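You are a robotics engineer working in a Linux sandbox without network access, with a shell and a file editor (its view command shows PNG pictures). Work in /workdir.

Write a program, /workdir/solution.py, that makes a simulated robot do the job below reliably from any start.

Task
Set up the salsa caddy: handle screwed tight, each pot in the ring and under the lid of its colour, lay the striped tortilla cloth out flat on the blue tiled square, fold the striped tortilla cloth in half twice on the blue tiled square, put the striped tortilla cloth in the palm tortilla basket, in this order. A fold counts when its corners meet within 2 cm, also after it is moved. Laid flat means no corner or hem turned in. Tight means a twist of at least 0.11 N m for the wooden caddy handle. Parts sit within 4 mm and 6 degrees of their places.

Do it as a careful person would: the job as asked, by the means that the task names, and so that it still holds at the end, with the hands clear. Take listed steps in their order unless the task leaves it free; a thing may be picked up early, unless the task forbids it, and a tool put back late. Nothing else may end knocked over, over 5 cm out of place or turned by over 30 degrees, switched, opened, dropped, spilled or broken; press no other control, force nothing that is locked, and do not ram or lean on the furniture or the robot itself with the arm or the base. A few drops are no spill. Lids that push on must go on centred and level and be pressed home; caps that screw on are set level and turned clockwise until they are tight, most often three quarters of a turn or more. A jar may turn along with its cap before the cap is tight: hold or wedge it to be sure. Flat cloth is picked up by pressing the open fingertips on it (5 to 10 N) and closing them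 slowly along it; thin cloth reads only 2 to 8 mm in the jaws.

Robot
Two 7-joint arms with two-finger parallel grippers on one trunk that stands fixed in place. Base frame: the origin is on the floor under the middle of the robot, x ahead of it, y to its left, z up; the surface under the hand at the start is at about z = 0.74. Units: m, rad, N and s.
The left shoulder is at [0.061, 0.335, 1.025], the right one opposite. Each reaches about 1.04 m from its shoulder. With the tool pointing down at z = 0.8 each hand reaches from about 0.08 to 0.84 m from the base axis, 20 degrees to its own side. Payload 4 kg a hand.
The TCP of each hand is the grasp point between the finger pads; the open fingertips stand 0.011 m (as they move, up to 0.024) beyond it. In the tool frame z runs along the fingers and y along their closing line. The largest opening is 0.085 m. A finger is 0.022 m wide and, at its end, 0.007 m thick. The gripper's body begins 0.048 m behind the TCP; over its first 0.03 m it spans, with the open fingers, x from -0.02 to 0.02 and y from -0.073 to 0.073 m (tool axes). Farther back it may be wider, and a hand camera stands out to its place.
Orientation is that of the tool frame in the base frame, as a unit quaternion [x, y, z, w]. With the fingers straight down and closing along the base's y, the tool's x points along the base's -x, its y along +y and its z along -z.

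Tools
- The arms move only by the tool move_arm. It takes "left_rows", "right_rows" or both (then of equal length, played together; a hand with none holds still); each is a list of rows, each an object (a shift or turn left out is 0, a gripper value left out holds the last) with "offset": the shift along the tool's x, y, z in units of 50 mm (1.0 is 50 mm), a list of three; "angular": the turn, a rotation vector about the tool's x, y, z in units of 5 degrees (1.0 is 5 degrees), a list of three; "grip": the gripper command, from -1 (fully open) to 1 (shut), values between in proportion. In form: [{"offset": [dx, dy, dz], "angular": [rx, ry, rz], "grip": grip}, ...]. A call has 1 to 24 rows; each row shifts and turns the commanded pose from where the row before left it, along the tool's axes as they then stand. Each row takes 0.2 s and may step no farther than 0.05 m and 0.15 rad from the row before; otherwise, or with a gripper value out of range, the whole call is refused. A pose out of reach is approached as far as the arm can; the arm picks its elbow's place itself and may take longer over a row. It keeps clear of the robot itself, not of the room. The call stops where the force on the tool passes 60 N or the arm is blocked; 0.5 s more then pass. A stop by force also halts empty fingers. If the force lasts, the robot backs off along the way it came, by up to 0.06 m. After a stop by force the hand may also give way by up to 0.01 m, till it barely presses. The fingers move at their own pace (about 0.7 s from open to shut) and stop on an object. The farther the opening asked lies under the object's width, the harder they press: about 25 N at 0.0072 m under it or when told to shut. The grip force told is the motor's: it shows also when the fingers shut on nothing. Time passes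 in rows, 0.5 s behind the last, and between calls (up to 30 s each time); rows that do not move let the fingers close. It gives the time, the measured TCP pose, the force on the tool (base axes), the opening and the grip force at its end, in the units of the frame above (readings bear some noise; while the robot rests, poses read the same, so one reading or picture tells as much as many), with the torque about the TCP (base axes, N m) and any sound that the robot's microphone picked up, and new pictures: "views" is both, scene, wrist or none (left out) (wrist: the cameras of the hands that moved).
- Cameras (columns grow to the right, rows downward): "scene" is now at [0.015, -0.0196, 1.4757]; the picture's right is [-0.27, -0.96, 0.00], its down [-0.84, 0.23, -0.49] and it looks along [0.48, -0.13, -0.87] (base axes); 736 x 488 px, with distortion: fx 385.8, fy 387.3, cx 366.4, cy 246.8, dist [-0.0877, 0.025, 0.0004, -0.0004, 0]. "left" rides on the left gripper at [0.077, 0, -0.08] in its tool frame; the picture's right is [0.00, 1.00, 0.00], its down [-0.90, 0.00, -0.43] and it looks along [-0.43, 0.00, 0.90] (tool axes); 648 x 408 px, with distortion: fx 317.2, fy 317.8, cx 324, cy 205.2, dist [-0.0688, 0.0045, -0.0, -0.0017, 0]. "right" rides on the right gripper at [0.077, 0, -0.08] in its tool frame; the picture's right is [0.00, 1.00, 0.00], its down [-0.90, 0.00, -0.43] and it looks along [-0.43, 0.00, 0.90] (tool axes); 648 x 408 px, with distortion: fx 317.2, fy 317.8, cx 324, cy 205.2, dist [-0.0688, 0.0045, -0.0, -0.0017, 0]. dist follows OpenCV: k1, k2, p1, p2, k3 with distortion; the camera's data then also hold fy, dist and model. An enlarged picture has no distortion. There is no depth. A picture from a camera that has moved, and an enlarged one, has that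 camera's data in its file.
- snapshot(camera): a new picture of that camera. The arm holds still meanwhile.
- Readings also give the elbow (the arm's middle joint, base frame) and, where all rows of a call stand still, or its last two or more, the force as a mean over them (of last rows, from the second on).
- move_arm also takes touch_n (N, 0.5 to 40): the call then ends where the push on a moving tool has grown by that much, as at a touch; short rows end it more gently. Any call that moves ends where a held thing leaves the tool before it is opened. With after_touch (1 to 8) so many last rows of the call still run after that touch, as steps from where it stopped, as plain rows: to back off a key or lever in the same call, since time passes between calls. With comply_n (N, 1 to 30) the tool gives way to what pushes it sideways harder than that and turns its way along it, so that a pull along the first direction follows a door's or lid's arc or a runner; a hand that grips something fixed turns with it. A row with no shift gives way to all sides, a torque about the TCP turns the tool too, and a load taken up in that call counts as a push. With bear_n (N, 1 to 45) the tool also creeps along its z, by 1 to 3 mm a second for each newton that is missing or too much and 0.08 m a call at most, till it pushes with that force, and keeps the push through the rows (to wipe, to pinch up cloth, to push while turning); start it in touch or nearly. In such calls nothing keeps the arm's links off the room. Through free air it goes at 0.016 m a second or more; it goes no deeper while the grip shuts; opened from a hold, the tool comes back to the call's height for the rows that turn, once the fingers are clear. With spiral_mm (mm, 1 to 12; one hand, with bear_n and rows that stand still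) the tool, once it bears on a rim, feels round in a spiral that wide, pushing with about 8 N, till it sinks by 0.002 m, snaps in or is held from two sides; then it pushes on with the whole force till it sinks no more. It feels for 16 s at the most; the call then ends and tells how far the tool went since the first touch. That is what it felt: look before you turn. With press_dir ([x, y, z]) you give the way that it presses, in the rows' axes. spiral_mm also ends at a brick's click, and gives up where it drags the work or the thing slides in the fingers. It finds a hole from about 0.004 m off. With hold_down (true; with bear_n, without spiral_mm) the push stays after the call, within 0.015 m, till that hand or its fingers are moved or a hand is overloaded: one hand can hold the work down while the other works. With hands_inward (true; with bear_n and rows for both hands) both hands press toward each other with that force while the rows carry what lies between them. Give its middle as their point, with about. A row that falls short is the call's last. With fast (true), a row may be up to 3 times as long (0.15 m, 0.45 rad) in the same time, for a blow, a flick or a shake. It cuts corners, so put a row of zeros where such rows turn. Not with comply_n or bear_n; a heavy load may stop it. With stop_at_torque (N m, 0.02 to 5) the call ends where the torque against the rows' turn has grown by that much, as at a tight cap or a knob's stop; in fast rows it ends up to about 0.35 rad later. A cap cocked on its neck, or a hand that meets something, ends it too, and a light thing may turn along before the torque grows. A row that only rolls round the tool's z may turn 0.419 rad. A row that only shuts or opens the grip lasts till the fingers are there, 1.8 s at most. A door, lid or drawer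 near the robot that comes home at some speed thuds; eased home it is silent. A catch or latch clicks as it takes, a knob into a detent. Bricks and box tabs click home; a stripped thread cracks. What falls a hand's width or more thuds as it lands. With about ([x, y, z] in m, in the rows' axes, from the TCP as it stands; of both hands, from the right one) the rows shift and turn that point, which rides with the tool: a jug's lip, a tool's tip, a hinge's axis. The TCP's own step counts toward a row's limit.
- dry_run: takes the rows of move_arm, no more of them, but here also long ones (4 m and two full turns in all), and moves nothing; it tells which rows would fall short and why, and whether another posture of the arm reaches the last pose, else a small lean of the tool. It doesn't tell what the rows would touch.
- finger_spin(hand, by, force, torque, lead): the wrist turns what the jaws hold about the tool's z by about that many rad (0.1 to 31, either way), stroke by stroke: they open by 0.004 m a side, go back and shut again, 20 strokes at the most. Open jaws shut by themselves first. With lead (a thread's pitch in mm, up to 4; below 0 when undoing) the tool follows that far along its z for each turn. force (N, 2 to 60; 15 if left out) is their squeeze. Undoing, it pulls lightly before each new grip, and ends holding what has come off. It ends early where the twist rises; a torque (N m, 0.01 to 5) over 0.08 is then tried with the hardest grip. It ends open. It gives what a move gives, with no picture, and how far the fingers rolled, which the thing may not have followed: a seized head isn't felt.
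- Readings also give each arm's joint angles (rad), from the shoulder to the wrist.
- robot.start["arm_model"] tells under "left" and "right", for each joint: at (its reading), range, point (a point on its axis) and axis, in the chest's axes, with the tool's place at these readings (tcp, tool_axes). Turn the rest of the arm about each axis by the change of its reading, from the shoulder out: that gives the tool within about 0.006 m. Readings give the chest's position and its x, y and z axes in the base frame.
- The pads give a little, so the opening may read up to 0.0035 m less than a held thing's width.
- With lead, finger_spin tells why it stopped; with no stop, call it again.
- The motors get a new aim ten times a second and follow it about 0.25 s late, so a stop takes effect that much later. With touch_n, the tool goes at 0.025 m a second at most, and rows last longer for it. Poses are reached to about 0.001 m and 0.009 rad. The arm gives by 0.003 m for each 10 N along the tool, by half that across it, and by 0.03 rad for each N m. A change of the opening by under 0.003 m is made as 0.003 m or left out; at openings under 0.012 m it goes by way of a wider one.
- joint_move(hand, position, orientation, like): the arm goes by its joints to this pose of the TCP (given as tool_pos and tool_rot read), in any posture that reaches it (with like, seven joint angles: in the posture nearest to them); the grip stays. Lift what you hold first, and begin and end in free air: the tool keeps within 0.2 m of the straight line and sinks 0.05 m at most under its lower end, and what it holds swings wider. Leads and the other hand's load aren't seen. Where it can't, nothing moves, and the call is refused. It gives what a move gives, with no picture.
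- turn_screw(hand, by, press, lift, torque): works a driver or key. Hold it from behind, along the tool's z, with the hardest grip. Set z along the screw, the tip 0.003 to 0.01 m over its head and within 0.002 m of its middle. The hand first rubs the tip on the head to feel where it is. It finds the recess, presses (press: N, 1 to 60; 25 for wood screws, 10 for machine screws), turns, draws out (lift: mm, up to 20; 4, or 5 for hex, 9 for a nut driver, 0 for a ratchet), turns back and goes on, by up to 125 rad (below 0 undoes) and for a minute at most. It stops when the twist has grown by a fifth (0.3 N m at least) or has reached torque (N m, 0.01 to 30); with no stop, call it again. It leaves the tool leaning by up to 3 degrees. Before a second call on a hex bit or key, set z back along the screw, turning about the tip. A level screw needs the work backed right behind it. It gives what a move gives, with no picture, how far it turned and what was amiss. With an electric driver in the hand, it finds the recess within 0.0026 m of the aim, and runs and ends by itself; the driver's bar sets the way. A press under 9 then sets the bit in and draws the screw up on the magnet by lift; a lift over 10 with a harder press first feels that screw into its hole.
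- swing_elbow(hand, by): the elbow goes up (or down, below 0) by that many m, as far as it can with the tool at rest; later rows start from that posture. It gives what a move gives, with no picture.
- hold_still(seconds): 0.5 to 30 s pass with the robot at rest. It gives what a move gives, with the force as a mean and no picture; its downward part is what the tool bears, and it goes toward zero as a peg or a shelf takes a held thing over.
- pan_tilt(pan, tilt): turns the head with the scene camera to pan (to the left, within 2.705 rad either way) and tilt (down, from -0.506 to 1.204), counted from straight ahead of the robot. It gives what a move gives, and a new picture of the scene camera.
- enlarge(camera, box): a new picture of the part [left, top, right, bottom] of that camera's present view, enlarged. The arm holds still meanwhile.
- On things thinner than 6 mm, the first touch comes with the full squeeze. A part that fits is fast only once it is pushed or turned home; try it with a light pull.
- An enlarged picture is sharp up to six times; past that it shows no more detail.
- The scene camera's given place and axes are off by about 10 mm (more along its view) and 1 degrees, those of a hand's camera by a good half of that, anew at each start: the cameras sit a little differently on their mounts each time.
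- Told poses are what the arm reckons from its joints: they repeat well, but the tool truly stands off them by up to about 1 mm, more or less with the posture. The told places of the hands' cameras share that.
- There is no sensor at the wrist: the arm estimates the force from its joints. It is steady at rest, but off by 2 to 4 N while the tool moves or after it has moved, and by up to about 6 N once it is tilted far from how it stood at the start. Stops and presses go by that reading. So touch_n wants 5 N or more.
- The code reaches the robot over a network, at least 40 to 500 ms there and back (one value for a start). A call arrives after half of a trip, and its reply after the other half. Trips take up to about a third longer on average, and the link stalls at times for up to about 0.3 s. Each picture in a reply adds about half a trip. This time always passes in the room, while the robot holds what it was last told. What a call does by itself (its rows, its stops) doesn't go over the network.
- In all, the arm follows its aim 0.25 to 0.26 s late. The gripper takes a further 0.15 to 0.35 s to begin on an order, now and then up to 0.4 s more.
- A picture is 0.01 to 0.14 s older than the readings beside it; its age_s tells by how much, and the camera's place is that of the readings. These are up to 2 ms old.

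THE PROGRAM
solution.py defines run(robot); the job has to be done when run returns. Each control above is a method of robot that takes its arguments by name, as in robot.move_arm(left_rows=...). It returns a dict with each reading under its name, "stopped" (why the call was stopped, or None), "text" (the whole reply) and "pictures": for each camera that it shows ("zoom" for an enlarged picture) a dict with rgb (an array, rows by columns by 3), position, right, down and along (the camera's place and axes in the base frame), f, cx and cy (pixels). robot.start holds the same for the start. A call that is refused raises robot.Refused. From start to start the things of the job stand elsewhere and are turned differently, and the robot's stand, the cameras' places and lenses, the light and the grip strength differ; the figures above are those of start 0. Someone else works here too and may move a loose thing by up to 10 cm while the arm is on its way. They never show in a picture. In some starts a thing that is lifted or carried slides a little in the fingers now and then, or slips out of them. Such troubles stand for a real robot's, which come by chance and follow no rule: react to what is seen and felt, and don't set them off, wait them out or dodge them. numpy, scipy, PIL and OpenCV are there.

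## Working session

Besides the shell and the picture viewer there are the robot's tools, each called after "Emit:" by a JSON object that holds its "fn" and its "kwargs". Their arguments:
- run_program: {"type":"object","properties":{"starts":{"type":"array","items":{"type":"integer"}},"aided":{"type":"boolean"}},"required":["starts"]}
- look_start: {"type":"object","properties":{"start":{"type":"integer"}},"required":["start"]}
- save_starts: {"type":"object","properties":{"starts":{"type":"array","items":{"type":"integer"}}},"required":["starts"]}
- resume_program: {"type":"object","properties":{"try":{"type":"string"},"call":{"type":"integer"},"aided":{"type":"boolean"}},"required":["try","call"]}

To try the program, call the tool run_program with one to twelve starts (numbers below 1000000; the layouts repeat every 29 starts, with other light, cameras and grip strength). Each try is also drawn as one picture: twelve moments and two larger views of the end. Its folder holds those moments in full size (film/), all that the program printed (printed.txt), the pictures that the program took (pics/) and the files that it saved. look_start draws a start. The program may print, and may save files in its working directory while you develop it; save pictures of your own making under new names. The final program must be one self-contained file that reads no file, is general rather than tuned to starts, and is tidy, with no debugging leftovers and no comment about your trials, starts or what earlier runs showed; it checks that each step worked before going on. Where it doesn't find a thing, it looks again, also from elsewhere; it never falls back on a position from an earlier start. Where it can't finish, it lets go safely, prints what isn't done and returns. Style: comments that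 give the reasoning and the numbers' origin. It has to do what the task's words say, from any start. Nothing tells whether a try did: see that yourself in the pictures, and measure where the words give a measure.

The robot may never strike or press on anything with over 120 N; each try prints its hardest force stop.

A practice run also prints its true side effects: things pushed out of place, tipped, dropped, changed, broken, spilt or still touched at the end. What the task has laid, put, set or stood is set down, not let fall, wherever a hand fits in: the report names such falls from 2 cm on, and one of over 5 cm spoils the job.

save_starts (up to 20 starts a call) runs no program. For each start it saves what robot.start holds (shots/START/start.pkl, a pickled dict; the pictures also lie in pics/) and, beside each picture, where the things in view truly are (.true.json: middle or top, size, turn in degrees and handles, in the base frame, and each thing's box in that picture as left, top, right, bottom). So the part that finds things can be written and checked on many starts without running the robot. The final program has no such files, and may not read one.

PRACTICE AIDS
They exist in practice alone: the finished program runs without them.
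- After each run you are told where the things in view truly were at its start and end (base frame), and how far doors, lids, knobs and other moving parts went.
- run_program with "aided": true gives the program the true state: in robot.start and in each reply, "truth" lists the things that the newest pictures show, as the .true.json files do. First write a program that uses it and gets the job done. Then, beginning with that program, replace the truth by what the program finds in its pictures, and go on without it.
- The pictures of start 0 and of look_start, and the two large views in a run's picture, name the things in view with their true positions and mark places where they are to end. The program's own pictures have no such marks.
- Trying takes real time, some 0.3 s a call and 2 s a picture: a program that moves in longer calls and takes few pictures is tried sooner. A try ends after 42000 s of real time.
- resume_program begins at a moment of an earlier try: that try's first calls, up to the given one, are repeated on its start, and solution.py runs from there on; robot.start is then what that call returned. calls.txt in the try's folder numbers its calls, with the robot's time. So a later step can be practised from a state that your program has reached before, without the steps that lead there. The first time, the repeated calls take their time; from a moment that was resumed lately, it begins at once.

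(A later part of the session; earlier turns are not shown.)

View /workdir/view/a.png

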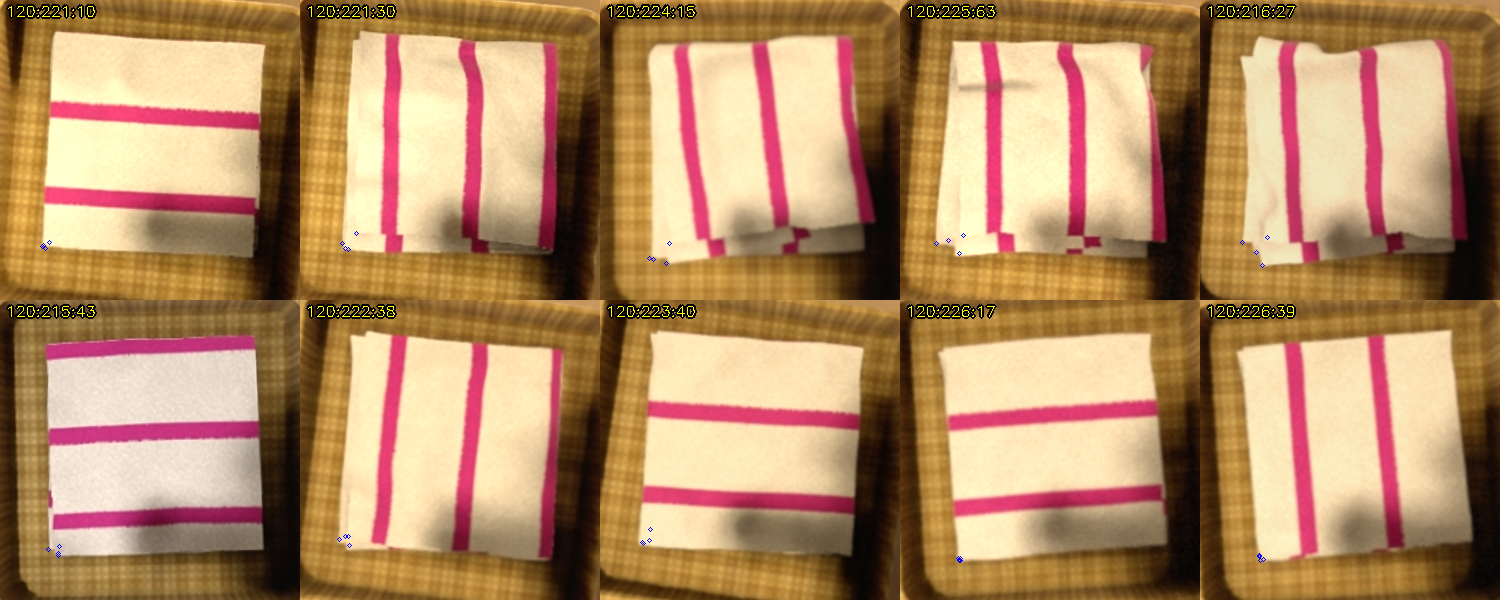

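```bash
cd /workdir/dev; wc -l src/*; cat pe.py again.py z7.py full.py build.py; cat src/90_main.py
```

```text
   151 src/00_head.py
   148 src/10_camera.py
   196 src/20_motion.py
   249 src/30_parts.py
   312 src/40_caddy.py
   228 src/50_sheet.py
   222 src/55_grip.py
   426 src/60_cloth.py
    54 src/90_main.py
  1986 total
PEEK=True; REAL=5400
_do=ClothJob.do
def _ddo(self):
    while True:
        _do(self); o=own(); log('NOTE act GOOD%.0f@%d'%(1e3*np.linalg.norm(o[:,None]-o,axis=2).max(),self.rig.state['clock']))
ClothJob.do=_ddo
def run(robot):
    rig=Rig(robot)
    try:
        sq=persist(find_workplace,rig); keep('cal',(sq.centre,sq.yaw,rig.mounts,TRUTH))
        c=ClothJob(rig,sq,np.array(TRUTH['stone caddy base']['centre'][:2]))
        c.do(); log('NOTE DONE')
    except Exception: log(_tb.format_exc())
    o=own(); log('END',TRUTH['striped tortilla cloth'],np.linalg.norm(o[:,None]-o,axis=2).max())
_run=run; _fw=find_workplace
def find_workplace(rig):
    sq=_fw(rig); keep('cal',(sq.centre,sq.yaw,rig.mounts,TRUTH)); return sq
_cj=ClothJob.__init__
def _dcj(self,*a):
    log('NOTE act CADDY@%d'%self_clock(a[0]))
    for n in ['stone caddy base',*NAME.values()]:
        if n in TRUTH: log('CEND',n,TRUTH[n]['centre'],TRUTH[n]['tilt'],TRUTH[n]['foot_top_z'])
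    _cj(self,*a)
def self_clock(rig): return rig.state['clock']
ClothJob.__init__=_dcj
class Enough(Exception): pass
_lk=ClothJob.look; LIMIT=90
def _dlk(self):
    if _k[0]>=LIMIT: raise Enough()
    return _lk(self)
ClothJob.look=_dlk; ROUNDS=30
def run(robot):
    try: _run(robot); log('NOTE DONE')
    except Exception: log(_tb.format_exc())
    if TRUTH: o=own(); log('NOTE act END %.0f'%(1e3*np.linalg.norm(o[:,None]-o,axis=2).max()))
import glob,sys
def source(extra=()):
    return ''.join(open(f).read() for f in sorted(glob.glob('/workdir/dev/src/*.py'))).rstrip('\n')+'\n'+''.join('\n'+open(f).read() for f in extra)
if __name__=='__main__':
    open('/workdir/dev/sol.py','w').write(source())
    open('/workdir/solution.py','w').write(source(sys.argv[1:]))
    compile(open('/workdir/solution.py').read(),'solution.py','exec')
# ---------------------------------------------------------------- the job

def find_workplace(rig):
    """Find the tiled square with the head, then use its stars to calibrate all three cameras."""
    for hand in HANDS:
        rig.home(hand)
    for aim in ((0.5, 0.0), (0.5, 0.25), (0.5, -0.25), (0.8, 0.0)):
        square = find_square(rig.turn_head(np.array(aim)))
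        if square:
            break
    else:
        raise Trouble("the blue tiled square was not seen")
    rig.turn_head(square.world((0, 0.05)))
    views = [rig.zoom(square.centre, 0.25)]
    for hand in HANDS:
        views += [rig.look_from(hand, square.world((x, y * SIDE[hand])), height, np.pi + turn * SIDE[hand])
                  for x, y, height, turn in ((0, 0.03, 0.4, 1.57), (0, 0.15, 0.36, 0), (0.04, 0, 0.3, 0),
                                             (0, -0.15, 0.36, 0), (0, 0, 0.4, -1.57))]
        rig.home(hand)
    square, rig.mounts = calibrate(views, square)
    return square


def persist(step, *arguments, tries=5):
    """Run a step, which looks anew each time, until it works."""
    for left in range(tries - 1, -1, -1):
        try:
            return step(*arguments)
        except Trouble as trouble:
            print(f"{step.__name__}: {trouble}")
            if not left:
                raise


def run(robot):
    rig = Rig(robot)
    undone = ["handle", *(f"{colour} {kind}" for kind in ("pot", "lid") for colour in COLOURS), "cloth"]
    try:
        square = persist(find_workplace, rig)
        caddy = Caddy(rig, square)
        persist(caddy.mount_handle)
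        undone.remove("handle")
        for colour, kind in itertools.product(persist(caddy.order), ("pot", "lid")):
            persist(caddy.place, kind, colour)
            undone.remove(f"{colour} {kind}")
        rig.home(caddy.hand)
        persist(ClothJob(rig, square, caddy.layout.stud).do)
        undone.remove("cloth")
    except Trouble:
        print("Not done:", ", ".join(undone))
    for hand in HANDS:
        with contextlib.suppress(Trouble):
            rig.go(hand, opening=OPEN)
            rig.home(hand)
```

```bash
cd /workdir/dev; cat src/55_grip.py
```

```text
# ---------------------------------------------------------------- holding the cloth

PINCH = 0.04                # opening from which flat cloth buckles up surely, in a ridge 2 cm high
HELD = 0.0009               # shut jaws read 0, or 0.0015 and more with cloth in them
DOUBLE = 0.0022             # a ridge of one layer reads 0.0015 to 0.0021, one of two layers more
CROSSED = 1.7               # the line between the hands can't turn farther: the forearms would meet
# A hand as balls (x, y, z, radius) in its tool frame, measured in pictures: fingers and their
# links, the camera and its bracket, the box opposite to that, the body and the wrist.
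HAND_SHAPE = np.array([(0, 0.02, 0.008, 0.014), (0, -0.02, 0.008, 0.014), (0, 0.035, -0.025, 0.018),
                       (0, -0.035, -0.025, 0.018), (0, 0.045, -0.06, 0.025), (0, -0.045, -0.06, 0.025),
                       (0.08, 0, -0.088, 0.024), (0.06, 0, -0.125, 0.025), (-0.042, 0, -0.085, 0.026),
                       (0, 0, -0.1, 0.045), (0, 0, -0.16, 0.05), (0, 0, -0.23, 0.06), (0, 0, -0.31, 0.07)])


def hand_balls(hand, pose):
    """The hand's balls in the base frame, and one more for the forearm, on its way to the shoulder."""
    balls = np.column_stack([pose[0] + HAND_SHAPE[:, :3] @ pose[1].T, HAND_SHAPE[:, 3]])
    return np.vstack([balls, balls[-1] + [*0.11 * unit(SHOULDER[hand][:2] - balls[-1, :2]), 0, -0.02]])


def tips_at(hand, xy, height, yaw, lean=(0, 0, 0)):
    """The pose that has the fingertips at this place; on the table, level with each other if it can be."""
    arguments = hand, above(xy, height), pointing_down(yaw, lean), (0, 0, fingertips(PINCH / 2))
    pose = within_reach(*arguments, level_jaws=height < 0.03 and abs(arguments[2][2, 1]) < 0.01)
    reached = np.linalg.norm(wrist_of(pose) - SHOULDER[hand]) < WRIST_RANGE[1] + 0.003
    return pose if reached and pose[1][2, 2] < -np.cos(0.62) else within_reach(*arguments)


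def wrist_of(pose):
    return pose[0] - WRIST_BACK * pose[1][:, 2]


def room(hand, pose, blocks):
    """The hand's gap to the blocks, and to the other upper arm, which the wrist meets 0.18 m from
    its shoulder. A lean that lifts a fingertip off the table counts as no room."""
    gap = min(block.clearance(hand_balls(hand, pose)) for block in blocks)
    gap = min(gap, dist(wrist_of(pose), SHOULDER[OTHER[hand]]) - 0.19)
    return min(gap, 0.2 - abs(pose[1][2, 1])) if (pose[0] + fingertips(0) * pose[1][:, 2])[2] < TABLE + 0.0075 else gap


def press(rig, hands, force, **options):
    """Bear on the table with the fingertips; the push takes a second or two to build up."""
    for _ in range(5):
        rig.move(Leg(dict.fromkeys(hands), rows=4), bear_n=force, **options)
        if min(rig.force(hand)[2] for hand in hands) > force - 2:
            return


def level_with(rig, poses):
    """The poses, at the height at which the hands now bear on the table."""
    return {hand: (np.append(pos[:2], rig.pos(hand)[2]), rot) for hand, (pos, rot) in poses.items()}


def pinch(rig, poses, force=7.5, rest=0.012, pinned=np.zeros(3)):
    """Press on the cloth and close slowly along it. The press is eased for the `rest` of the way,
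    or the cloth would climb up outside the fingers and keep a kink; and the jaws pause at 0.005 m,
    since they give their full squeeze only to what they meet within 0.006 m. `pinned` points to a
    finger that is to stay in place. Returns whether every hand has got some."""
    hands = list(poses)
    press(rig, hands, force)
    poses = level_with(rig, poses)
    for _ in range(3):
        with contextlib.suppress(Slipped):      # a heap that gives way between the fingers is reported so too
            width = max(rig.opening(hand) for hand in hands)
            goals = {hand: (pos + pinned * (width - rest) / 2, rot) for hand, (pos, rot) in poses.items()}
            gather = Leg(goals, opening=(width, rest), rows=max(1, (width - rest) / 0.0041))    # the jaws' least step is 0.003
            if rest:
                rig.move(gather, bear_n=force)
                creep = pinned * (rest - 0.003) / 2
                rig.move(*(Leg({hand: rig.shifted(hand, shift) for hand in hands}, opening=opening, rows=rows)
                           for shift, opening, rows in
                           ((0.0025 * UP, None, 1), (0.0035 * UP + creep, 0.005, 3), (0.005 * UP + creep, 0, 4))))
            else:
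                rig.move(gather, Leg(goals, rows=2), bear_n=force)
            break
    note("pinch", [rig.opening(hand) for hand in hands], [rig.state[hand + "_finger_force"] for hand in hands])
    return min(rig.opening(hand) for hand in hands) > HELD


def check_hold(rig, hands):
    if min(rig.opening(hand) for hand in hands) < HELD:
        raise Slipped("the cloth slipped out of the fingers")


def station(left, right, height=0.004):
    """Where two hands stand together: x and y of their middle, the direction that has the left hand
    on its left, their distance, the height of their fingertips, and how far they lean ahead."""
    return np.array([*(left + right) / 2, wrap(heading(left - right) - np.pi / 2), dist(left, right), height, 0])


def altered(place, span=None, height=None):
    return np.array([*place[:3], place[3] if span is None else span, place[4] if height is None else height, place[5]])


def stations(frame, span, path):
    """The stations of a path that is given as (x in the frame, height) or (x, height, lean)."""
    return [np.array([*frame.world((x, 0)), frame.yaw, span, height, sum(lean)]) for x, height, *lean in path]


class Carrier:
    """The `hands` that take the cloth from station to station; `stand` gives their poses at one."""

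    def glide(self, route, speed=0.13, opening=None, **options):
        legs = []
        for place in route:
            steps = np.linspace(self.place, place, 2 + int(abs(place[2] - self.place[2]) / 0.24))[1:]
            legs += [Leg(self.stand(step)[1], speed if self.place[4] > 0.055 else speed / 2, opening) for step in steps]
            self.place = place
        return self.rig.move(*legs, **options)

    def come_down(self, opening=PINCH):
        """The hands turn while they are well apart, and above the caddy's handle (0.142 m)."""
        note("pair", self.place, getattr(self, "flips", ()), self.margin)
        if self.margin < 0:
            raise Trouble("there is no room for the hands at the cloth")
        self.glide([altered(self.place, max(self.place[3], 0.26), 0.19), altered(self.place, height=0.16),
                    altered(self.place, height=0.026),
                    altered(self.place, height=0.004 + fingertips(opening) - fingertips(PINCH))], 0.2, opening)

    def lift(self, height, then):
        self.glide([altered(self.place, height=height), then])
        self.rig.move(Leg(dict.fromkeys(self.hands), rows=3))        # lets the cloth stop swinging
        note("lifted", [self.rig.opening(hand) for hand in self.hands])
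        check_hold(self.rig, self.hands)

    def pinch(self, **how):
        return pinch(self.rig, self.stand(self.place)[1], **how)

    def tug(self, least):
        """Raise the pinch a little: a layer that only the fingertips had caught then slides out. If the left
        jaws come to read under `least`, the fingers go down again astride the ridge. Returns whether it held."""
        start = self.place
        self.glide([altered(start, height=0.018)], 0.08)
        self.rig.move(Leg(dict.fromkeys(self.hands), rows=2))
        note("tug", [self.rig.opening(hand) for hand in self.hands])
        if self.rig.opening("left") > least:
            return True
        self.rig.move(Leg(dict.fromkeys(self.hands), opening=0.012, rows=2))
        with contextlib.suppress(Slipped):
            self.glide([start])
        return False

    def slide(self, place, force, **jaws):
        """Move with the fingertips pressed on: they grip the cloth better than the table does."""
        press(self.rig, self.hands, force)
        self.place = place
        self.rig.move(Leg(level_with(self.rig, self.stand(place)[1]), 0.04, **jaws), bear_n=force)

    def smooth_out(self, place, opening=PINCH):
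        """Opening the jaws on the table draws the pinched ridge out flat."""
        with contextlib.suppress(Slipped):      # the ridge is meant to leave them
            self.slide(place, 8, opening=(max(0.004, self.rig.opening("left")), opening), rows=8)
        self.leave()

    def carry(self, route):
        """Let the pinched cloth hang, lay it down along the route and let go of it."""
        peek(self.rig)
        self.lift(route[0][4], route[0])
        peek(self.rig)
        self.glide(route[1:], 0.1)
        check_hold(self.rig, self.hands)
        self.rig.move(Leg(dict.fromkeys(self.hands), opening=0.022, rows=4))
        self.leave()

    def leave(self):
        """The jaws open on the way up, so that no crease stays wedged between them."""
        for place, opening in ((altered(self.place, height=0.025), None), (altered(self.place, height=0.16), PINCH),
                               (altered(self.place, max(self.place[3], 0.26), 0.2), None)):
            try:
                self.glide([place], 0.2, opening)
            except Slipped:     # open fingers that come off the cloth can be reported so too
                self.glide([place], 0.2, opening)


class LeftHand(Carrier):
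    """The left hand alone, in the middle of each station."""

    hands = ("left",)

    def __init__(self, rig, blocks, place):
        self.rig, self.blocks, self.place = rig, blocks, place
        self.margin = self.stand(place)[0]

    def stand(self, place):
        pose = tips_at("left", place[:2], place[4], place[2] + np.pi / 2,
                       place[5] * np.append(toward(place[2] + np.pi / 2), 0))
        return room("left", pose, self.blocks), {"left": pose}


class Pair(Carrier):
    """Both hands moving as one, their jaws closing across the line between them. Each has its
    camera on the outside or (flipped) on the inside, as suits the stations on its `route` best."""

    hands = HANDS

    def __init__(self, rig, blocks, route):
        self.rig, self.blocks, self.place = rig, blocks, route[0]
        options = []
        for self.flips in itertools.product((0, np.pi), repeat=2):
            gaps, poses = zip(*map(self.stand, route))
            turns = np.unwrap([[wrist_turn(hand, pos, yaw_and_lean(rot)[0]) for hand, (pos, rot) in both.items()]
                               for both in poses], axis=0)
            options.append((min(*gaps, 0.05 * (3.15 - np.abs(turns).max())) - 1e-4 * sum(self.flips), self.flips))
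        self.margin, self.flips = max(options)

    def stand(self, place):
        """The least gap and the hands' poses at a station. The hands lean about their closing
        lines, no more than keeps them 0.015 m off each other and off what stands about."""
        frame, leans = Frame(place[:2], place[2]), np.arange(-0.45, 0.46, 0.05)
        yaws = place[2] + np.add(self.flips, (-np.pi / 2, np.pi / 2))
        poses = [[tips_at(hand, frame.world((0, SIDE[hand] * place[3] / 2)), place[4], yaw,
                          lean * pointing_down(yaw)[:, 1] + place[5] * np.append(frame.axes[1], 0))
                  for lean in leans] for hand, yaw in zip(HANDS, yaws)]
        left, right = (np.array([hand_balls(hand, pose) for pose in side]) for hand, side in zip(HANDS, poses))
        left, right = left[:, None, :, None], right[None, :, None, :]
        between = (np.linalg.norm(left[..., :3] - right[..., :3], axis=-1) - left[..., 3] - right[..., 3]).min(axis=(2, 3))
        free = np.minimum.outer(*([room(hand, pose, self.blocks) for pose in side] for hand, side in zip(HANDS, poses)))
        gaps, slant = np.minimum(np.minimum(between, free), 0.015), np.add.outer(leans ** 2, leans ** 2)
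        best = np.unravel_index(np.argmax(gaps - 0.04 * slant), gaps.shape)
        return gaps[best] - 0.01 * slant[best], {hand: side[number] for hand, side, number in zip(HANDS, poses, best)}
```

```bash
cd /workdir/dev; cat src/60_cloth.py | head -250
```

```text
# ---------------------------------------------------------------- the cloth's steps

# Ways of laying hanging cloth down, as (x from where its middle is to lie, height of the fingertips).
# They begin at a shallow slope, so that the lower hem is dragged into trailing, and go on at
# 45 degrees, at which the cloth neither slides nor piles up.
LAY_WHOLE = [(-0.18, 0.258), (-0.09, 0.218), (0.058, 0.055), (0.088, 0.025), (0.076, 0.004)]
# A loose layer or a curled corner that lands on the slippery tiles tucks under all the same. Drawn
# up over the table's front edge, 0.215 m from the square's middle, or the basket's rim, it must trail.
WHOLE_OVER_EDGE = [(-0.255, 0.29, 0.3), (-0.255, 0.19, 0.3), (-0.09, 0.13), (0.05, 0.04)] + LAY_WHOLE[-2:]
FOLD_OVER_EDGE = [(-0.245, 0.175, 0.4), (-0.245, 0.06, 0.4), (-0.19, 0.025, 0.4), (0.04, 0.012, 0.4)]
LAY_IN_BASKET = [(-0.135, 0.2), (-0.135, 0.145), (-0.025, 0.095), (0.057, 0.022), (0.066, 0.013)]
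SLACK = 0.014               # a line of the cloth that is seen so much too short has a kink; a smooth one lacks up to 0.012
LAST_ATTEMPT = 3            # a fold's pinch is tried four times
PATIENCE = 3600             # s of the robot's clock, after which the cloth is given up; one go at it takes about 500


def shaped(sheet, length, width, tolerance):
    """Whether the cloth's outline has these sides, and its stripes show no pleat."""
    return np.all(np.abs(sheet.sides - [length, width] * 2) < tolerance) and sheet.straight > 0.89


def is_flat(sheet):
    """A hem that is turned in takes 0.015 m or more off the sides, and 0.05 off the share that lies open."""
    return shaped(sheet, CLOTH, CLOTH, 0.016) and sheet.blunt.max() < 0.01 and 0.96 < sheet.open < 1.02


def is_halved(sheet):
    """Layers that miss each other by the 2 cm allowed make a side 1 cm longer, or a corner blunt."""
    return shaped(sheet, CLOTH, CLOTH / 2, 0.01) and sheet.blunt.max() < 0.0115


def is_quartered(sheet):
    """The same for the packet. All four corners lie near left, and miss each other mostly along the left side."""
    return shaped(sheet, CLOTH / 2, CLOTH / 2, [0.0085, 0.011, 0.011, 0.011]) and sheet.blunt[1] < 0.0095


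class ClothJob:
    """Spreads the cloth on the square, folds it twice and puts it in the basket."""

    def __init__(self, rig, square, caddy_centre):
        self.rig, self.square = rig, square
        self.stand_back()
        self.beside = [Block(Frame(caddy_centre), 2 * radius, radius, height)       # base with pots, knobs, handle
                       for radius, height in ((BASE_RADIUS, 0.065), (0.073, 0.085), (0.015, 0.143))]
        self.beside += find_board(rig.zoom(square.world((-0.08, -0.3)), 0.22), square)
        # The cloth has 0.027 m to spare on each side of the square; use them to leave the fingers room.
        hem = square.world(np.linspace((-CLOTH / 2, -CLOTH / 2), (CLOTH / 2, -CLOTH / 2), 30))
        crowding = 0.045 - min(block.outside(hem).min() for block in self.beside)
        self.spot = Frame(square.world((0, np.clip(crowding, 0, 0.014))), square.yaw)
        note("board", [(square.local(b.frame.centre), b.straight) for b in self.beside[3:]], crowding)
        self.basket = None
        self.lead = np.zeros(2)     # the side at which the hem that was held last has come to lie

    @property
    def blocks(self):
        """What the hands must keep off: also all that stands 0.055 m or more behind the square."""
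        return self.beside + [self.basket, Block(Frame(self.square.world((0.53, 0)), self.square.yaw), 0.6, 0, 0.27)]

    # ---- looking

    def stand_back(self):
        """Take both hands out of the head's view of the square."""
        rig = self.rig
        if min(rig.pos(hand)[2] for hand in HANDS) < TABLE + 0.19:
            rig.move(Leg({hand: within_reach(hand, *rig.raised(hand, 0.2)) for hand in HANDS}))
        rig.move(Leg({hand: reaching(hand, above((0.46, 0.6 * self.square.centre[1] + 0.38 * SIDE[hand]), 0.31), np.pi)
                      for hand in HANDS}))
        for hand in HANDS:
            rig.unwind(hand)

    def views_of(self, xy):
        """Views of a place left of the square: the head's, then the left hand's from two sides."""
        yield self.rig.zoom(xy, 0.3)
        for shift in (0.0, 0.08):
            yield self.rig.look_from("left", xy + (shift, -shift), 0.45)

    def look_at_basket(self):
        near = self.square.world((-0.06, 0.32))
        for view in self.views_of(near):
            self.basket = find_basket(view, near)
            if self.basket:
                return
        raise Trouble("the basket was not seen")

    def look(self):
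        """The cloth on and about the square, or None if it is not there."""
        self.stand_back()
        view = self.rig.zoom(self.square.world((0.02, 0.02)), 0.29)
        keep_look(view)
        try:
            return Sheet(view, Chart(self.square, (-0.21, 0.25), (-0.25, 0.3), 0.0015), self.beside)
        except Trouble:
            return None

    def on_square(self, sheet):
        return sheet is not None and np.abs(self.square.local(sheet.edge)).max() < SQUARE / 2

    def check_basket(self):
        self.stand_back()
        view = self.rig.look_from("left", self.basket.frame.centre, 0.33)
        keep_look(view)
        inside = Chart(self.basket.frame, (-BASKET / 2, BASKET / 2), (-BASKET / 2, BASKET / 2), 0.001)
        sheet = Sheet(view, inside, (), 0.01, fabric_on_weave)
        note_sheet(self, sheet)
        # A top layer that has slid may stay within the outline, but its stripes then bend.
        if not is_quartered(sheet) or sheet.straight < 0.925 or self.basket.outside(sheet.edge).max() > -0.002:
            raise Trouble("the cloth is not seen folded in the basket")

    # ---- spreading

    def trail(self, xy, yaw, opening=PINCH):
        """Hang the cloth up by one place and drag it down across the square, which draws a corner out behind."""
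        rig, hand = self.rig, "left"
        rig.move(Leg({hand: tips_at(hand, xy, 0.17, yaw)}, opening=opening), Leg({hand: tips_at(hand, xy, 0.014, yaw)}, 0.12))
        if not pinch(rig, {hand: tips_at(hand, xy, 0, yaw)}):
            raise Trouble("the pinch got no cloth")
        rig.go(hand, tips_at(hand, xy + 0.1 * (self.spot.centre - xy), 0.32, yaw), 0.18)
        self.drag_down(hand)

    def drag_down(self, hand):
        start, end = self.spot.world([(-0.15, -0.07), (0.12, 0.1)])
        yaw = np.pi - 0.6 * SIDE[hand]
        self.rig.move(Leg({hand: tips_at(hand, self.spot.world((0.03, 0.08)), 0.41, yaw)}, 0.18),
                      Leg({hand: tips_at(hand, start, 0.39, yaw)}, 0.12))
        check_hold(self.rig, [hand])
        self.rig.move(*(Leg({hand: tips_at(hand, start + share * (end - start), 0.39 - 0.38 * share, yaw)}, 0.15)
                        for share in (0.25, 0.5, 0.75, 1)))
        self.rig.move(Leg({hand: None}, opening=PINCH, rows=4), Leg({hand: tips_at(hand, end, 0.2, yaw)}, 0.15))

    def trail_by_any(self, grips, opening=PINCH):
        """Trail the cloth by the first of these (place, yaw) at which the left hand has room."""
        for xy, yaw in grips:
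            for turn in sorted((yaw, yaw + np.pi), key=lambda angle: abs(wrist_turn("left", xy, angle))):
                if room("left", tips_at("left", xy, 0, turn), self.blocks) > 0.012 and abs(wrist_turn("left", xy, turn)) < 2.7:
                    return self.trail(xy, turn, opening)
        raise Trouble("there is no room for a hand at the cloth")

    def fetch(self):
        """Bring the cloth to the square from wherever it lies."""
        chart = Chart(self.square, (-0.22, 0.45), (-0.3, 0.6), 0.002)
        for view in self.views_of(self.square.world((0.12, 0.33))):
            stripes = find_stripes(view, chart, 0.03)
            if stripes is not None:
                break
        else:
            raise Trouble("the cloth was not seen")
        # Seen from straight above, the heap's unknown height no longer shifts it.
        closer = find_stripes(self.rig.look_from("left", stripes.mean(axis=0), 0.33), chart, 0.03)
        stripes = stripes if closer is None else closer
        middle = stripes.mean(axis=0) + 0.015 * unit(self.square.centre - stripes.mean(axis=0))
        self.trail_by_any(((xy, np.pi) for xy in [middle] + sorted(stripes[::10], key=lambda xy: dist(xy, middle))), 0.05)

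    def plan_spread(self, places, inward):
        """The pair that takes the cloth by two places, and the direction (+1: away from the robot)
        in which it is then laid: the held hem goes first, so that its tuck opens outward."""
        plans = []
        for left, right in (places, places[::-1]):
            start = station(left, right)
            way = -np.sign(toward(start[2]) @ inward)
            if abs(start[2]) < CROSSED:
                route = stations(self.spot, start[3], [(-0.19 * way, 0.3), (0.12 * way, 0.004)])
                plans.append((Pair(self.rig, self.blocks, [start] + route), way))
        return max(plans, key=lambda plan: plan[0].margin + 0.002 * plan[1])

    def spread(self, pair, way, over_edge):
        """Hang the cloth up by two places, draw it taut between them and lay it down on the square."""
        rig, span = self.rig, pair.place[3]
        pair.come_down()
        if not pair.pinch():
            pair.smooth_out(pair.place)
            raise Trouble("a pinch got no cloth")
        hang = np.hypot(CLOTH, CLOTH - span)        # down to the farthest corner
        pair.lift(0.16, stations(self.spot, span, [(-0.04 * way, hang + 0.02)])[0])
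        if span < CLOTH - 2 * INSET - 0.015:
            taut = pair.glide([altered(pair.place, CLOTH - 2 * INSET)], 0.015, touch_n=5)
            span = dist(*(rig.pos(hand) + fingertips(0) * rig.rot(hand)[:, 2] for hand in HANDS)) - 0.01 * taut
            note("stretched", taut, span, [rig.opening(hand) for hand in HANDS])
            check_hold(rig, HANDS)
            pair.glide([altered(pair.place, span)])
        path = [(way * x, z) for x, z in [(-0.19, hang - 0.008)] + LAY_WHOLE]
        pair.glide(stations(self.spot, span, WHOLE_OVER_EDGE if over_edge else path))
        check_hold(rig, HANDS)
        # The last step back has brushed the hem outward; the hands go on and apart as they open.
        pair.smooth_out(stations(self.spot, span + 0.008, [(0.12 * way, 0.004)])[0])

    def pulls(self, sheet):
        """For each hem and diagonal: its number, how much it needs a pull, the places to press on,
        and where these must go to have it taut."""
        for side in range(4):
            ends = [side, (side + 1) % 4]
            first, second = sheet.corners[ends]
            hem, outward = Frame(first, heading(second - first)), toward(self.spot.yaw + (side + 1) * np.pi / 2)
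            local = hem.local(sheet.edge)
            reach = local[np.abs(local[:, 1]) < 0.016, 0]
            low, high = reach.min(), reach.max()
            places = hem.world([(low - 0.003, 0.012), (high + 0.003, 0.012)])       # on its outermost 8 mm
            shares = 0.003 + np.maximum([low, dist(first, second) - high], 0)       # the blunter end goes farther
            apart = np.clip(CLOTH + 0.006 - (high - low), 0.012, 0.045) * shares / shares.sum() * [-1, 1]
            # A hem is also drawn out toward its place, the more urgently if the opposite one lies beyond its own.
            short = CLOTH / 2 - 0.012 - (places - self.spot.centre) @ outward
            beyond = np.max((self.spot.centre - sheet.ends) @ outward) - CLOTH / 2
            yield (side, max(CLOTH - dist(*sheet.ends[ends]), beyond - 0.006), places,
                   places + np.outer(apart, hem.axes[0]) - np.outer(np.maximum(short, 0.002), hem.axes[1]))
        # Unequal diagonals make the first fold's halves miss each other lengthwise; the bend that they take
        # acts like 4 mm more on the first one. The shorter one is pulled after all hems.
        skew = dist(*sheet.corners[::2]) - dist(*sheet.corners[1::2]) + 0.004
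        ends = sheet.ends[int(skew > 0)::2]
        lack, outward = np.clip(np.sqrt(2) * CLOTH - dist(*ends), 0.008, 0.024), unit(ends - ends[::-1])
        for inset in (0.005, 0.025):
            yield 4, SLACK * (abs(skew) > 0.007), ends - inset * outward, ends + (lack / 2 - inset) * outward

    def plan_slide(self, places, goals):
        """The pair that slides from two places to their goals, and the station at which it ends."""
        routes = [[station(*places[::order]), station(*goals[::order])] for order in (1, -1)]
        return max(((Pair(self.rig, self.blocks, route), route[1]) for route in routes if abs(route[0][2]) < CROSSED),
                   key=lambda plan: plan[0].margin)

    def stretch(self, sheet, done):
        """Make the most needed pull that is not yet `done`. That takes out pleats, and the kinks that
        pinches leave near corners, which no hanging undoes. Returns whether there was one to make."""
        for line, need, places, goals in sorted(self.pulls(sheet), key=lambda pull: -pull[1]):
            if need >= SLACK and line not in done:
                pair, end = self.plan_slide(places, goals)
                note("act", "S%d:%d%s" % (line, need * 1000, "" if pair.margin > 0.002 else "x"))
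                if pair.margin > 0.002:
                    done.add(line)
                    pair.come_down(0.005)
                    pair.slide(end, 9)
                    pair.leave()
                    return True
        return False

    def wipe_ear(self, sheet, done):
        """A corner that is dog-eared upward outlasts both pulls and hanging. One hand pins the cloth,
        the other wipes out over the ear and presses it flat. Returns whether there was one to wipe."""
        excess = sheet.blunt - [0.007, 0.01, 0.01, 0.007]       # a raised tip hides some of a far corner's lack
        rig, number = self.rig, excess.argmax()
        corner = sheet.corners[number]
        pin, start, end = corner + np.outer((0.3, 0.05, 0.006), unit(sheet.centre - corner))
        pair, goal = self.plan_slide([start, pin], [end, pin])
        if excess[number] < 0 or ("ear", number) in done or pair.margin < 0.002:
            return False
        note("act", "W%d:%d" % (number, 1000 * sheet.blunt[number]))
        done.add(("ear", number))
        pair.come_down(0)
        wiper = min(HANDS, key=lambda hand: dist(rig.pos(hand), start))
        press(rig, [OTHER[wiper]], 9, hold_down=True)
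        rig.go(wiper, pair.stand(altered(goal, height=0.003))[1][wiper], 0.04)
        press(rig, [wiper], 8)
        pair.place = goal
```

```bash
cd /workdir/dev; cat src/60_cloth.py | tail -n +251; cat dbg.py
```

```text
        pair.leave()
        return True

    def open_further(self, sheet, idle):
        """Spread the cloth by its best handhold, or trail it if it has none. The hem that was held
        last may lie turned in, which can't be told by its looks; its marks are lowered. The more
        rounds have been `idle`, the more chance has a say, so that a vain choice is not made for ever."""
        luck = np.random.default_rng(len(sheet.edge))
        chance = 0.03 + idle * (0.06 if sheet.open < 0.75 else 0.03)
        nearly = sheet.open > 0.8       # then it is to go over the edge, which it can't by its near hem
        holds = [(mark + 0.2 * min(self.lead @ inward, 0) - 0.25 * nearly * max(self.spot.axes[0] @ inward, 0)
                  + chance * luck.normal(), places, inward) for mark, places, inward in sheet.handholds()]
        least, self.lead = 3 * chance * luck.random(), np.zeros(2)
        for mark, places, inward in sorted(holds, key=lambda hold: -hold[0])[:8]:
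            if mark > least and dist(*places) > 0.075:
                pair, way = self.plan_spread(places, inward)
                note("hold", mark, self.square.local(places).tolist(), way, pair.margin)
                if pair.margin > 0.004:
                    self.lead = way * self.spot.axes[0]
                    return self.spread(pair, way, nearly and way > 0)
        tips = sorted(sheet.tips, key=lambda tip: -tip.true - 4 * dist(tip.point, sheet.centre) + 2 * chance * luck.normal())
        inner = sorted(sheet.chart.xy[sheet.depth > 0.012][::50], key=lambda xy: dist(xy, sheet.centre))
        note("trail")
        return self.trail_by_any([(tip.point + 0.055 * tip.inward, heading(tip.inward) + np.pi / 2) for tip in tips]
                                 + [(xy, np.pi) for xy in inner])

    def flatten(self):
        best, idle, done = 0, 0, set()
        while self.rig.state["clock"] < PATIENCE:
            sheet = self.look()
            self.look_at_basket()
            note_sheet(self, sheet)
            try:
                if sheet is None or np.abs(self.square.local(sheet.centre)).max() > SQUARE / 2:
                    self.fetch()
                elif sheet.open > 0.78 and sheet.blunt.max() < 0.025 and self.stretch(sheet, done):
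                    continue
                elif sheet.open > 0.95 and sheet.blunt.max() < 0.025 and self.wipe_ear(sheet, done):
                    continue
                elif self.on_square(sheet) and is_flat(sheet):
                    return sheet
                else:
                    best, idle = (sheet.open, 0) if sheet.open > best + 0.03 or idle > 4 else (best, idle + 1)
                    done.clear()
                    self.open_further(sheet, idle)
            except Trouble as trouble:
                print(f"flatten: {trouble}")
                self.recover()
        raise Trouble("the cloth did not come to lie flat")

    def recover(self):
        """After a slip or a stop: lay down what a hand still holds, and free both hands."""
        rig = self.rig
        holding = [hand for hand in HANDS if HELD < rig.opening(hand) < 0.011 and rig.pos(hand)[2] > TABLE + 0.07][:1]
        free = [hand for hand in HANDS if hand not in holding]
        rig.move(Leg(dict.fromkeys(free), opening=PINCH, rows=4))
        with contextlib.suppress(FellShort):
            rig.move(Leg({hand: within_reach(hand, *rig.raised(hand, 0.3 if holding else 0.2)) for hand in HANDS}))
            apart = np.append(rig.pos("left")[:2] - rig.pos("right")[:2], 0)
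            shift = unit(apart) * max(0.0, 0.28 - np.linalg.norm(apart)) / len(free)
            rig.move(Leg({hand: within_reach(hand, *rig.shifted(hand, SIDE[hand] * shift)) for hand in free}))
        for hand in free:
            rig.home(hand)
        for hand in holding:
            self.drag_down(hand)

    # ---- folding

    def double_over(self, start, paths, opening, least=0, **how):
        """Pinch the cloth at a station, let it hang from there, and lay it down along the paths,
        each of which comes with its frame. If a pinch misses, or the left one is thinner than `least`,
        the ridge is smoothed out again instead. Returns whether the cloth was carried."""
        route = [place for frame, path in paths for place in stations(frame, start[3] - 0.001, path)]
        pair = Pair(self.rig, self.blocks, [start, route[0], altered(route[-1], height=0.05)])
        pair.come_down(opening)
        held = pair.pinch(**how) and self.rig.opening("left") > least
        if held and least and not pair.tug(least):
            held, opening = False, opening + 0.025
        if held:
            pair.carry(route)
        else:
            pair.smooth_out(start, min(opening + 0.01, OPEN))
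        return held

    def fold_first(self, sheet, attempt):
        """A pinch holds the cloth doubled, so a hem that is carried over comes down turned in.
        Instead the cloth is pinched on the line of the fold: its halves then hang side by side,
        and are laid down together."""
        left, right = sheet.corners[[0, 1]].mean(axis=0), sheet.corners[[2, 3]].mean(axis=0)
        start = station(left + 0.026 * unit(right - left), right + 0.026 * unit(left - right))
        # They take a bend to the right about their inner end, which brings the next fold across the robot.
        pivot, yaw = self.square.world((-0.125, -0.1)), self.square.yaw
        bend = [Frame(pivot + 0.14 * toward(yaw + np.pi / 2 - turn), yaw - turn) for turn in np.linspace(0, 1.2, 7)]
        paths = [(Frame(self.square.world((0, 0.04)), yaw), FOLD_OVER_EDGE[:2]),
                 *((frame, [(0, 0.04, 0.2)]) for frame in bend), (bend[-1], [(0.035, 0.012, 0.1)])]
        return self.double_over(start, paths, PINCH + 0.004 * attempt)

    def fold_second(self, sheet, attempt):
        """The left side is the open one. The fingers hardly drag the lower layer there; it gets into the
        pinch only if that is well in from the hem, and is pressed on firmly till the jaws are shut."""
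        left, right = sheet.corners[[0, 1]].mean(axis=0), sheet.corners[[2, 3]].mean(axis=0)
        start = station(left + 0.029 * unit(right - left), right + 0.016 * unit(left - right))
        return self.double_over(start, [(self.spot, FOLD_OVER_EDGE)], PINCH + 0.002 * attempt,
                                DOUBLE * (attempt < LAST_ATTEMPT), force=10 + 2 * attempt, rest=0)

    def move_packet(self, sheet, attempt, frame, path):
        """Take the packet by the middle of its last fold. One finger pins the layers, so that they
        don't slide on each other, and the other turns the fold up against it. That reads 0.003 m, or
        up to 0.005 in a weak squeeze; an arch reads 0.007, and falls flat again when it is let go."""
        start, bite = station(*sheet.corners[[0, 3]]), (0.027, 0.03, 0.034, 0.028)[attempt]
        ahead, opening = toward(start[2]), bite + 0.018
        start[:2] += (opening / 2 - bite) * ahead
        start[5] = 0.06 + 0.015 * attempt       # the near finger stands 2 mm up; the far one must be on the table
        hand = LeftHand(self.rig, self.blocks, start)
        hand.come_down(opening)
        held = hand.pinch(rest=0.013, pinned=np.append(-ahead, 0))
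        if held and (DOUBLE < self.rig.opening("left") < 0.0055 or attempt == LAST_ATTEMPT):
            hand.carry(stations(frame, 0, path))
            return True
        with contextlib.suppress(Slipped):
            hand.glide([altered(start, height=0.012)], 0.04, (0.006, 0.03))
        hand.leave()
        return False

    def straighten(self, sheet, attempt):
        """Hanging the packet up once more evens out layers that have only landed badly."""
        return self.move_packet(sheet, attempt, self.spot, FOLD_OVER_EDGE)

    def put_away(self, sheet, attempt):
        self.look_at_basket()
        return self.move_packet(sheet, attempt, self.basket.frame, LAY_IN_BASKET)

    def carry_out(self, step, sheet):
        """A pinch that misses leaves the cloth as it was, and is tried again a little differently.
        In the end a doubtful one is taken too, and the next look decides."""
        for attempt in range(LAST_ATTEMPT + 1):
            carried = step(sheet, attempt)
            note("act", step.__name__ + ("" if carried else "x"))
            if carried:
                return
            sheet = self.look()
            note_sheet(self, sheet)
            if not self.on_square(sheet):
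                break
        raise Trouble("the pinches did not get the cloth")

    def work_on_square(self, step, sheet):
        """The cloth as it is seen after a step that is to leave it on the square."""
        self.carry_out(step, sheet)
        sheet = self.look()
        note_sheet(self, sheet)
        if not self.on_square(sheet):
            raise Trouble("the cloth is not on the square after a fold")
        return sheet

    def go_through(self):
        sheet = self.work_on_square(self.fold_first, self.flatten())
        if not is_halved(sheet):
            raise Trouble("the corners do not meet after the first fold")
        sheet = self.work_on_square(self.fold_second, sheet)
        if not is_quartered(sheet) and sheet.open < 0.29:
            sheet = self.work_on_square(self.straighten, sheet)
        if not is_quartered(sheet):
            raise Trouble("the corners do not meet after the second fold")
        self.carry_out(self.put_away, sheet)
        self.check_basket()

    def do(self):
        """Layers can't be shifted one by one, so after any miss the cloth is spread out anew."""
        while self.rig.state["clock"] < PATIENCE:
            try:
                return self.go_through()
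            except Trouble as trouble:
                print(f"cloth: {trouble}")
                self.recover()
        raise Trouble("the time for the cloth is up")
# ---- debug wrapper (development only)
import time as _time, pickle as _pickle, builtins as _b, traceback as _tb
np.set_printoptions(precision=4,suppress=True,linewidth=200)
TRUTH={}; REAL=5000
def log(*a):
    with open('out.txt','a') as f: _b.print(*a,file=f)
_call=Rig.call
_n=[0]; _t0=_time.time()
def _note(r,name,args):
    for x in r.get('truth') or []: TRUTH[x['name']]=x
    with open('log.pkl','ab') as f:
        _pickle.dump((_n[0],name,{k:v for k,v in r.items() if k!='pictures'}),f)
def _dcall(self,control,**k):
    if _time.time()-_t0>REAL: raise TimeoutError()
    try: r=_call(self,control,**k)
    except Trouble as e:
        log('   REFUSED',control,e); raise
    _n[0]+=1
    _note(r,control,k)
    if 'left_tool_pos' in r and control not in('snapshot','enlarge'):
        hs=[h for h in HANDS if h+'_rows' in k or k.get('hand')==h]
        extra=[l for l in r['text'].split('\n') if not l.startswith(('left_','right_','chest','head','clock','truth','stopped','left joints allow','right joints allow'))]
        opts={a:b for a,b in k.items() if not a.endswith('_rows') and a not in('position','orientation','like')}
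        log(f"  #{_n[0]} {control} t={r['clock']} real={_time.time()-_t0:.0f}",opts or '',*[f"{h[0]}[{len(k.get(h+'_rows',()))}] p={r[h+'_tool_pos']} F={r[h+'_ft_force']} Mz={r[h+'_moment'][2]} o={r[h+'_opening']} g={r[h+'_finger_force']} q7={r[h+'_joint angles'][6]} e={r[h+'_elbow']}" for h in hs],r['stopped'] or '',extra or '')
    else: log(f"  #{_n[0]} {control}",k.get('camera',''))
    return r
Rig.call=_dcall
_init=Rig.__init__
def _dinit(self,robot):
    _init(self,robot); _note(robot.start,'start',{})
Rig.__init__=_dinit
def keep(name,obj): _pickle.dump(obj,open(name+'.pkl','wb'))
NAME={'red pot':'red salsa pot','green pot':'green salsa pot','white pot':'white cream pot','red lid':'red pot lid','green lid':'green pot lid','white lid':'white pot lid','brown handle':'wooden caddy handle'}
HALF={'pot':.021,'lid':.015,'handle':.062}
def perr(p):
    t=TRUTH.get(NAME.get(str(p)))
    s=f"{p} s{p.support:.2f} t{np.degrees(p.tilt):.0f}"
    return s+(f"/{t['tilt']} e{((p.at(HALF[p.kind])-t['centre'])*1e3).round(1)}" if t else f" {p.foot}")
def note(tag,*a):
    log('NOTE',tag,*[perr(x) if isinstance(x,Part) and tag!='seat' else (round(float(x),4) if isinstance(x,(float,np.floating)) else x) for x in a])
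def print(*a): log('PRINT',*a)
_lay=Layout.__init__
def _dlay(self,*a):
    _lay(self,*a); t=TRUTH.get('stone caddy base')
    log('NOTE layout stud',((self.stud-t['centre'])[:2]*1e3).round(1) if t else self.stud,' | '.join(perr(t) if t.kind!='ring' else '%.2f'%t.support for t in self.tops.values()),'H %.2f'%self.handle.support,'loose',*['%s%s%.2f'%(p.colour[0],p.kind[0],p.support) for p in self.loose.values()])
Layout.__init__=_dlay
ROUNDS=13; _k=[0]; PEEK=False
def own(): return np.array(TRUTH['striped tortilla cloth']['own_corners'])
def keep_look(view):
    _k[0]+=1; keep('look%02d'%_k[0],('' if view.camera=='scene' else '*',view.picture,TRUTH.get('striped tortilla cloth')))
def note_sheet(job,s):
    t=TRUTH.get('striped tortilla cloth')
    log('NOTE look',_k[0],'open %.2f str %.2f sides %s blunt %s'%(s.open,s.straight,(s.sides*1e3).round(),(s.blunt*1e3).round()) if s else None,*((t['lies_open'],(np.c_[job.square.local(own()),own()[:,2]-TABLE]*1000).round().astype(int).tolist()) if t else ()))
def peek(rig):
    if PEEK:
        rig.snap('left'); log('PEEK',((own()-TRUTH['blue tiled square'].get('top',TRUTH['blue tiled square'].get('centre')))*1000).round().astype(int).tolist())
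def hanging(pair): pass
```

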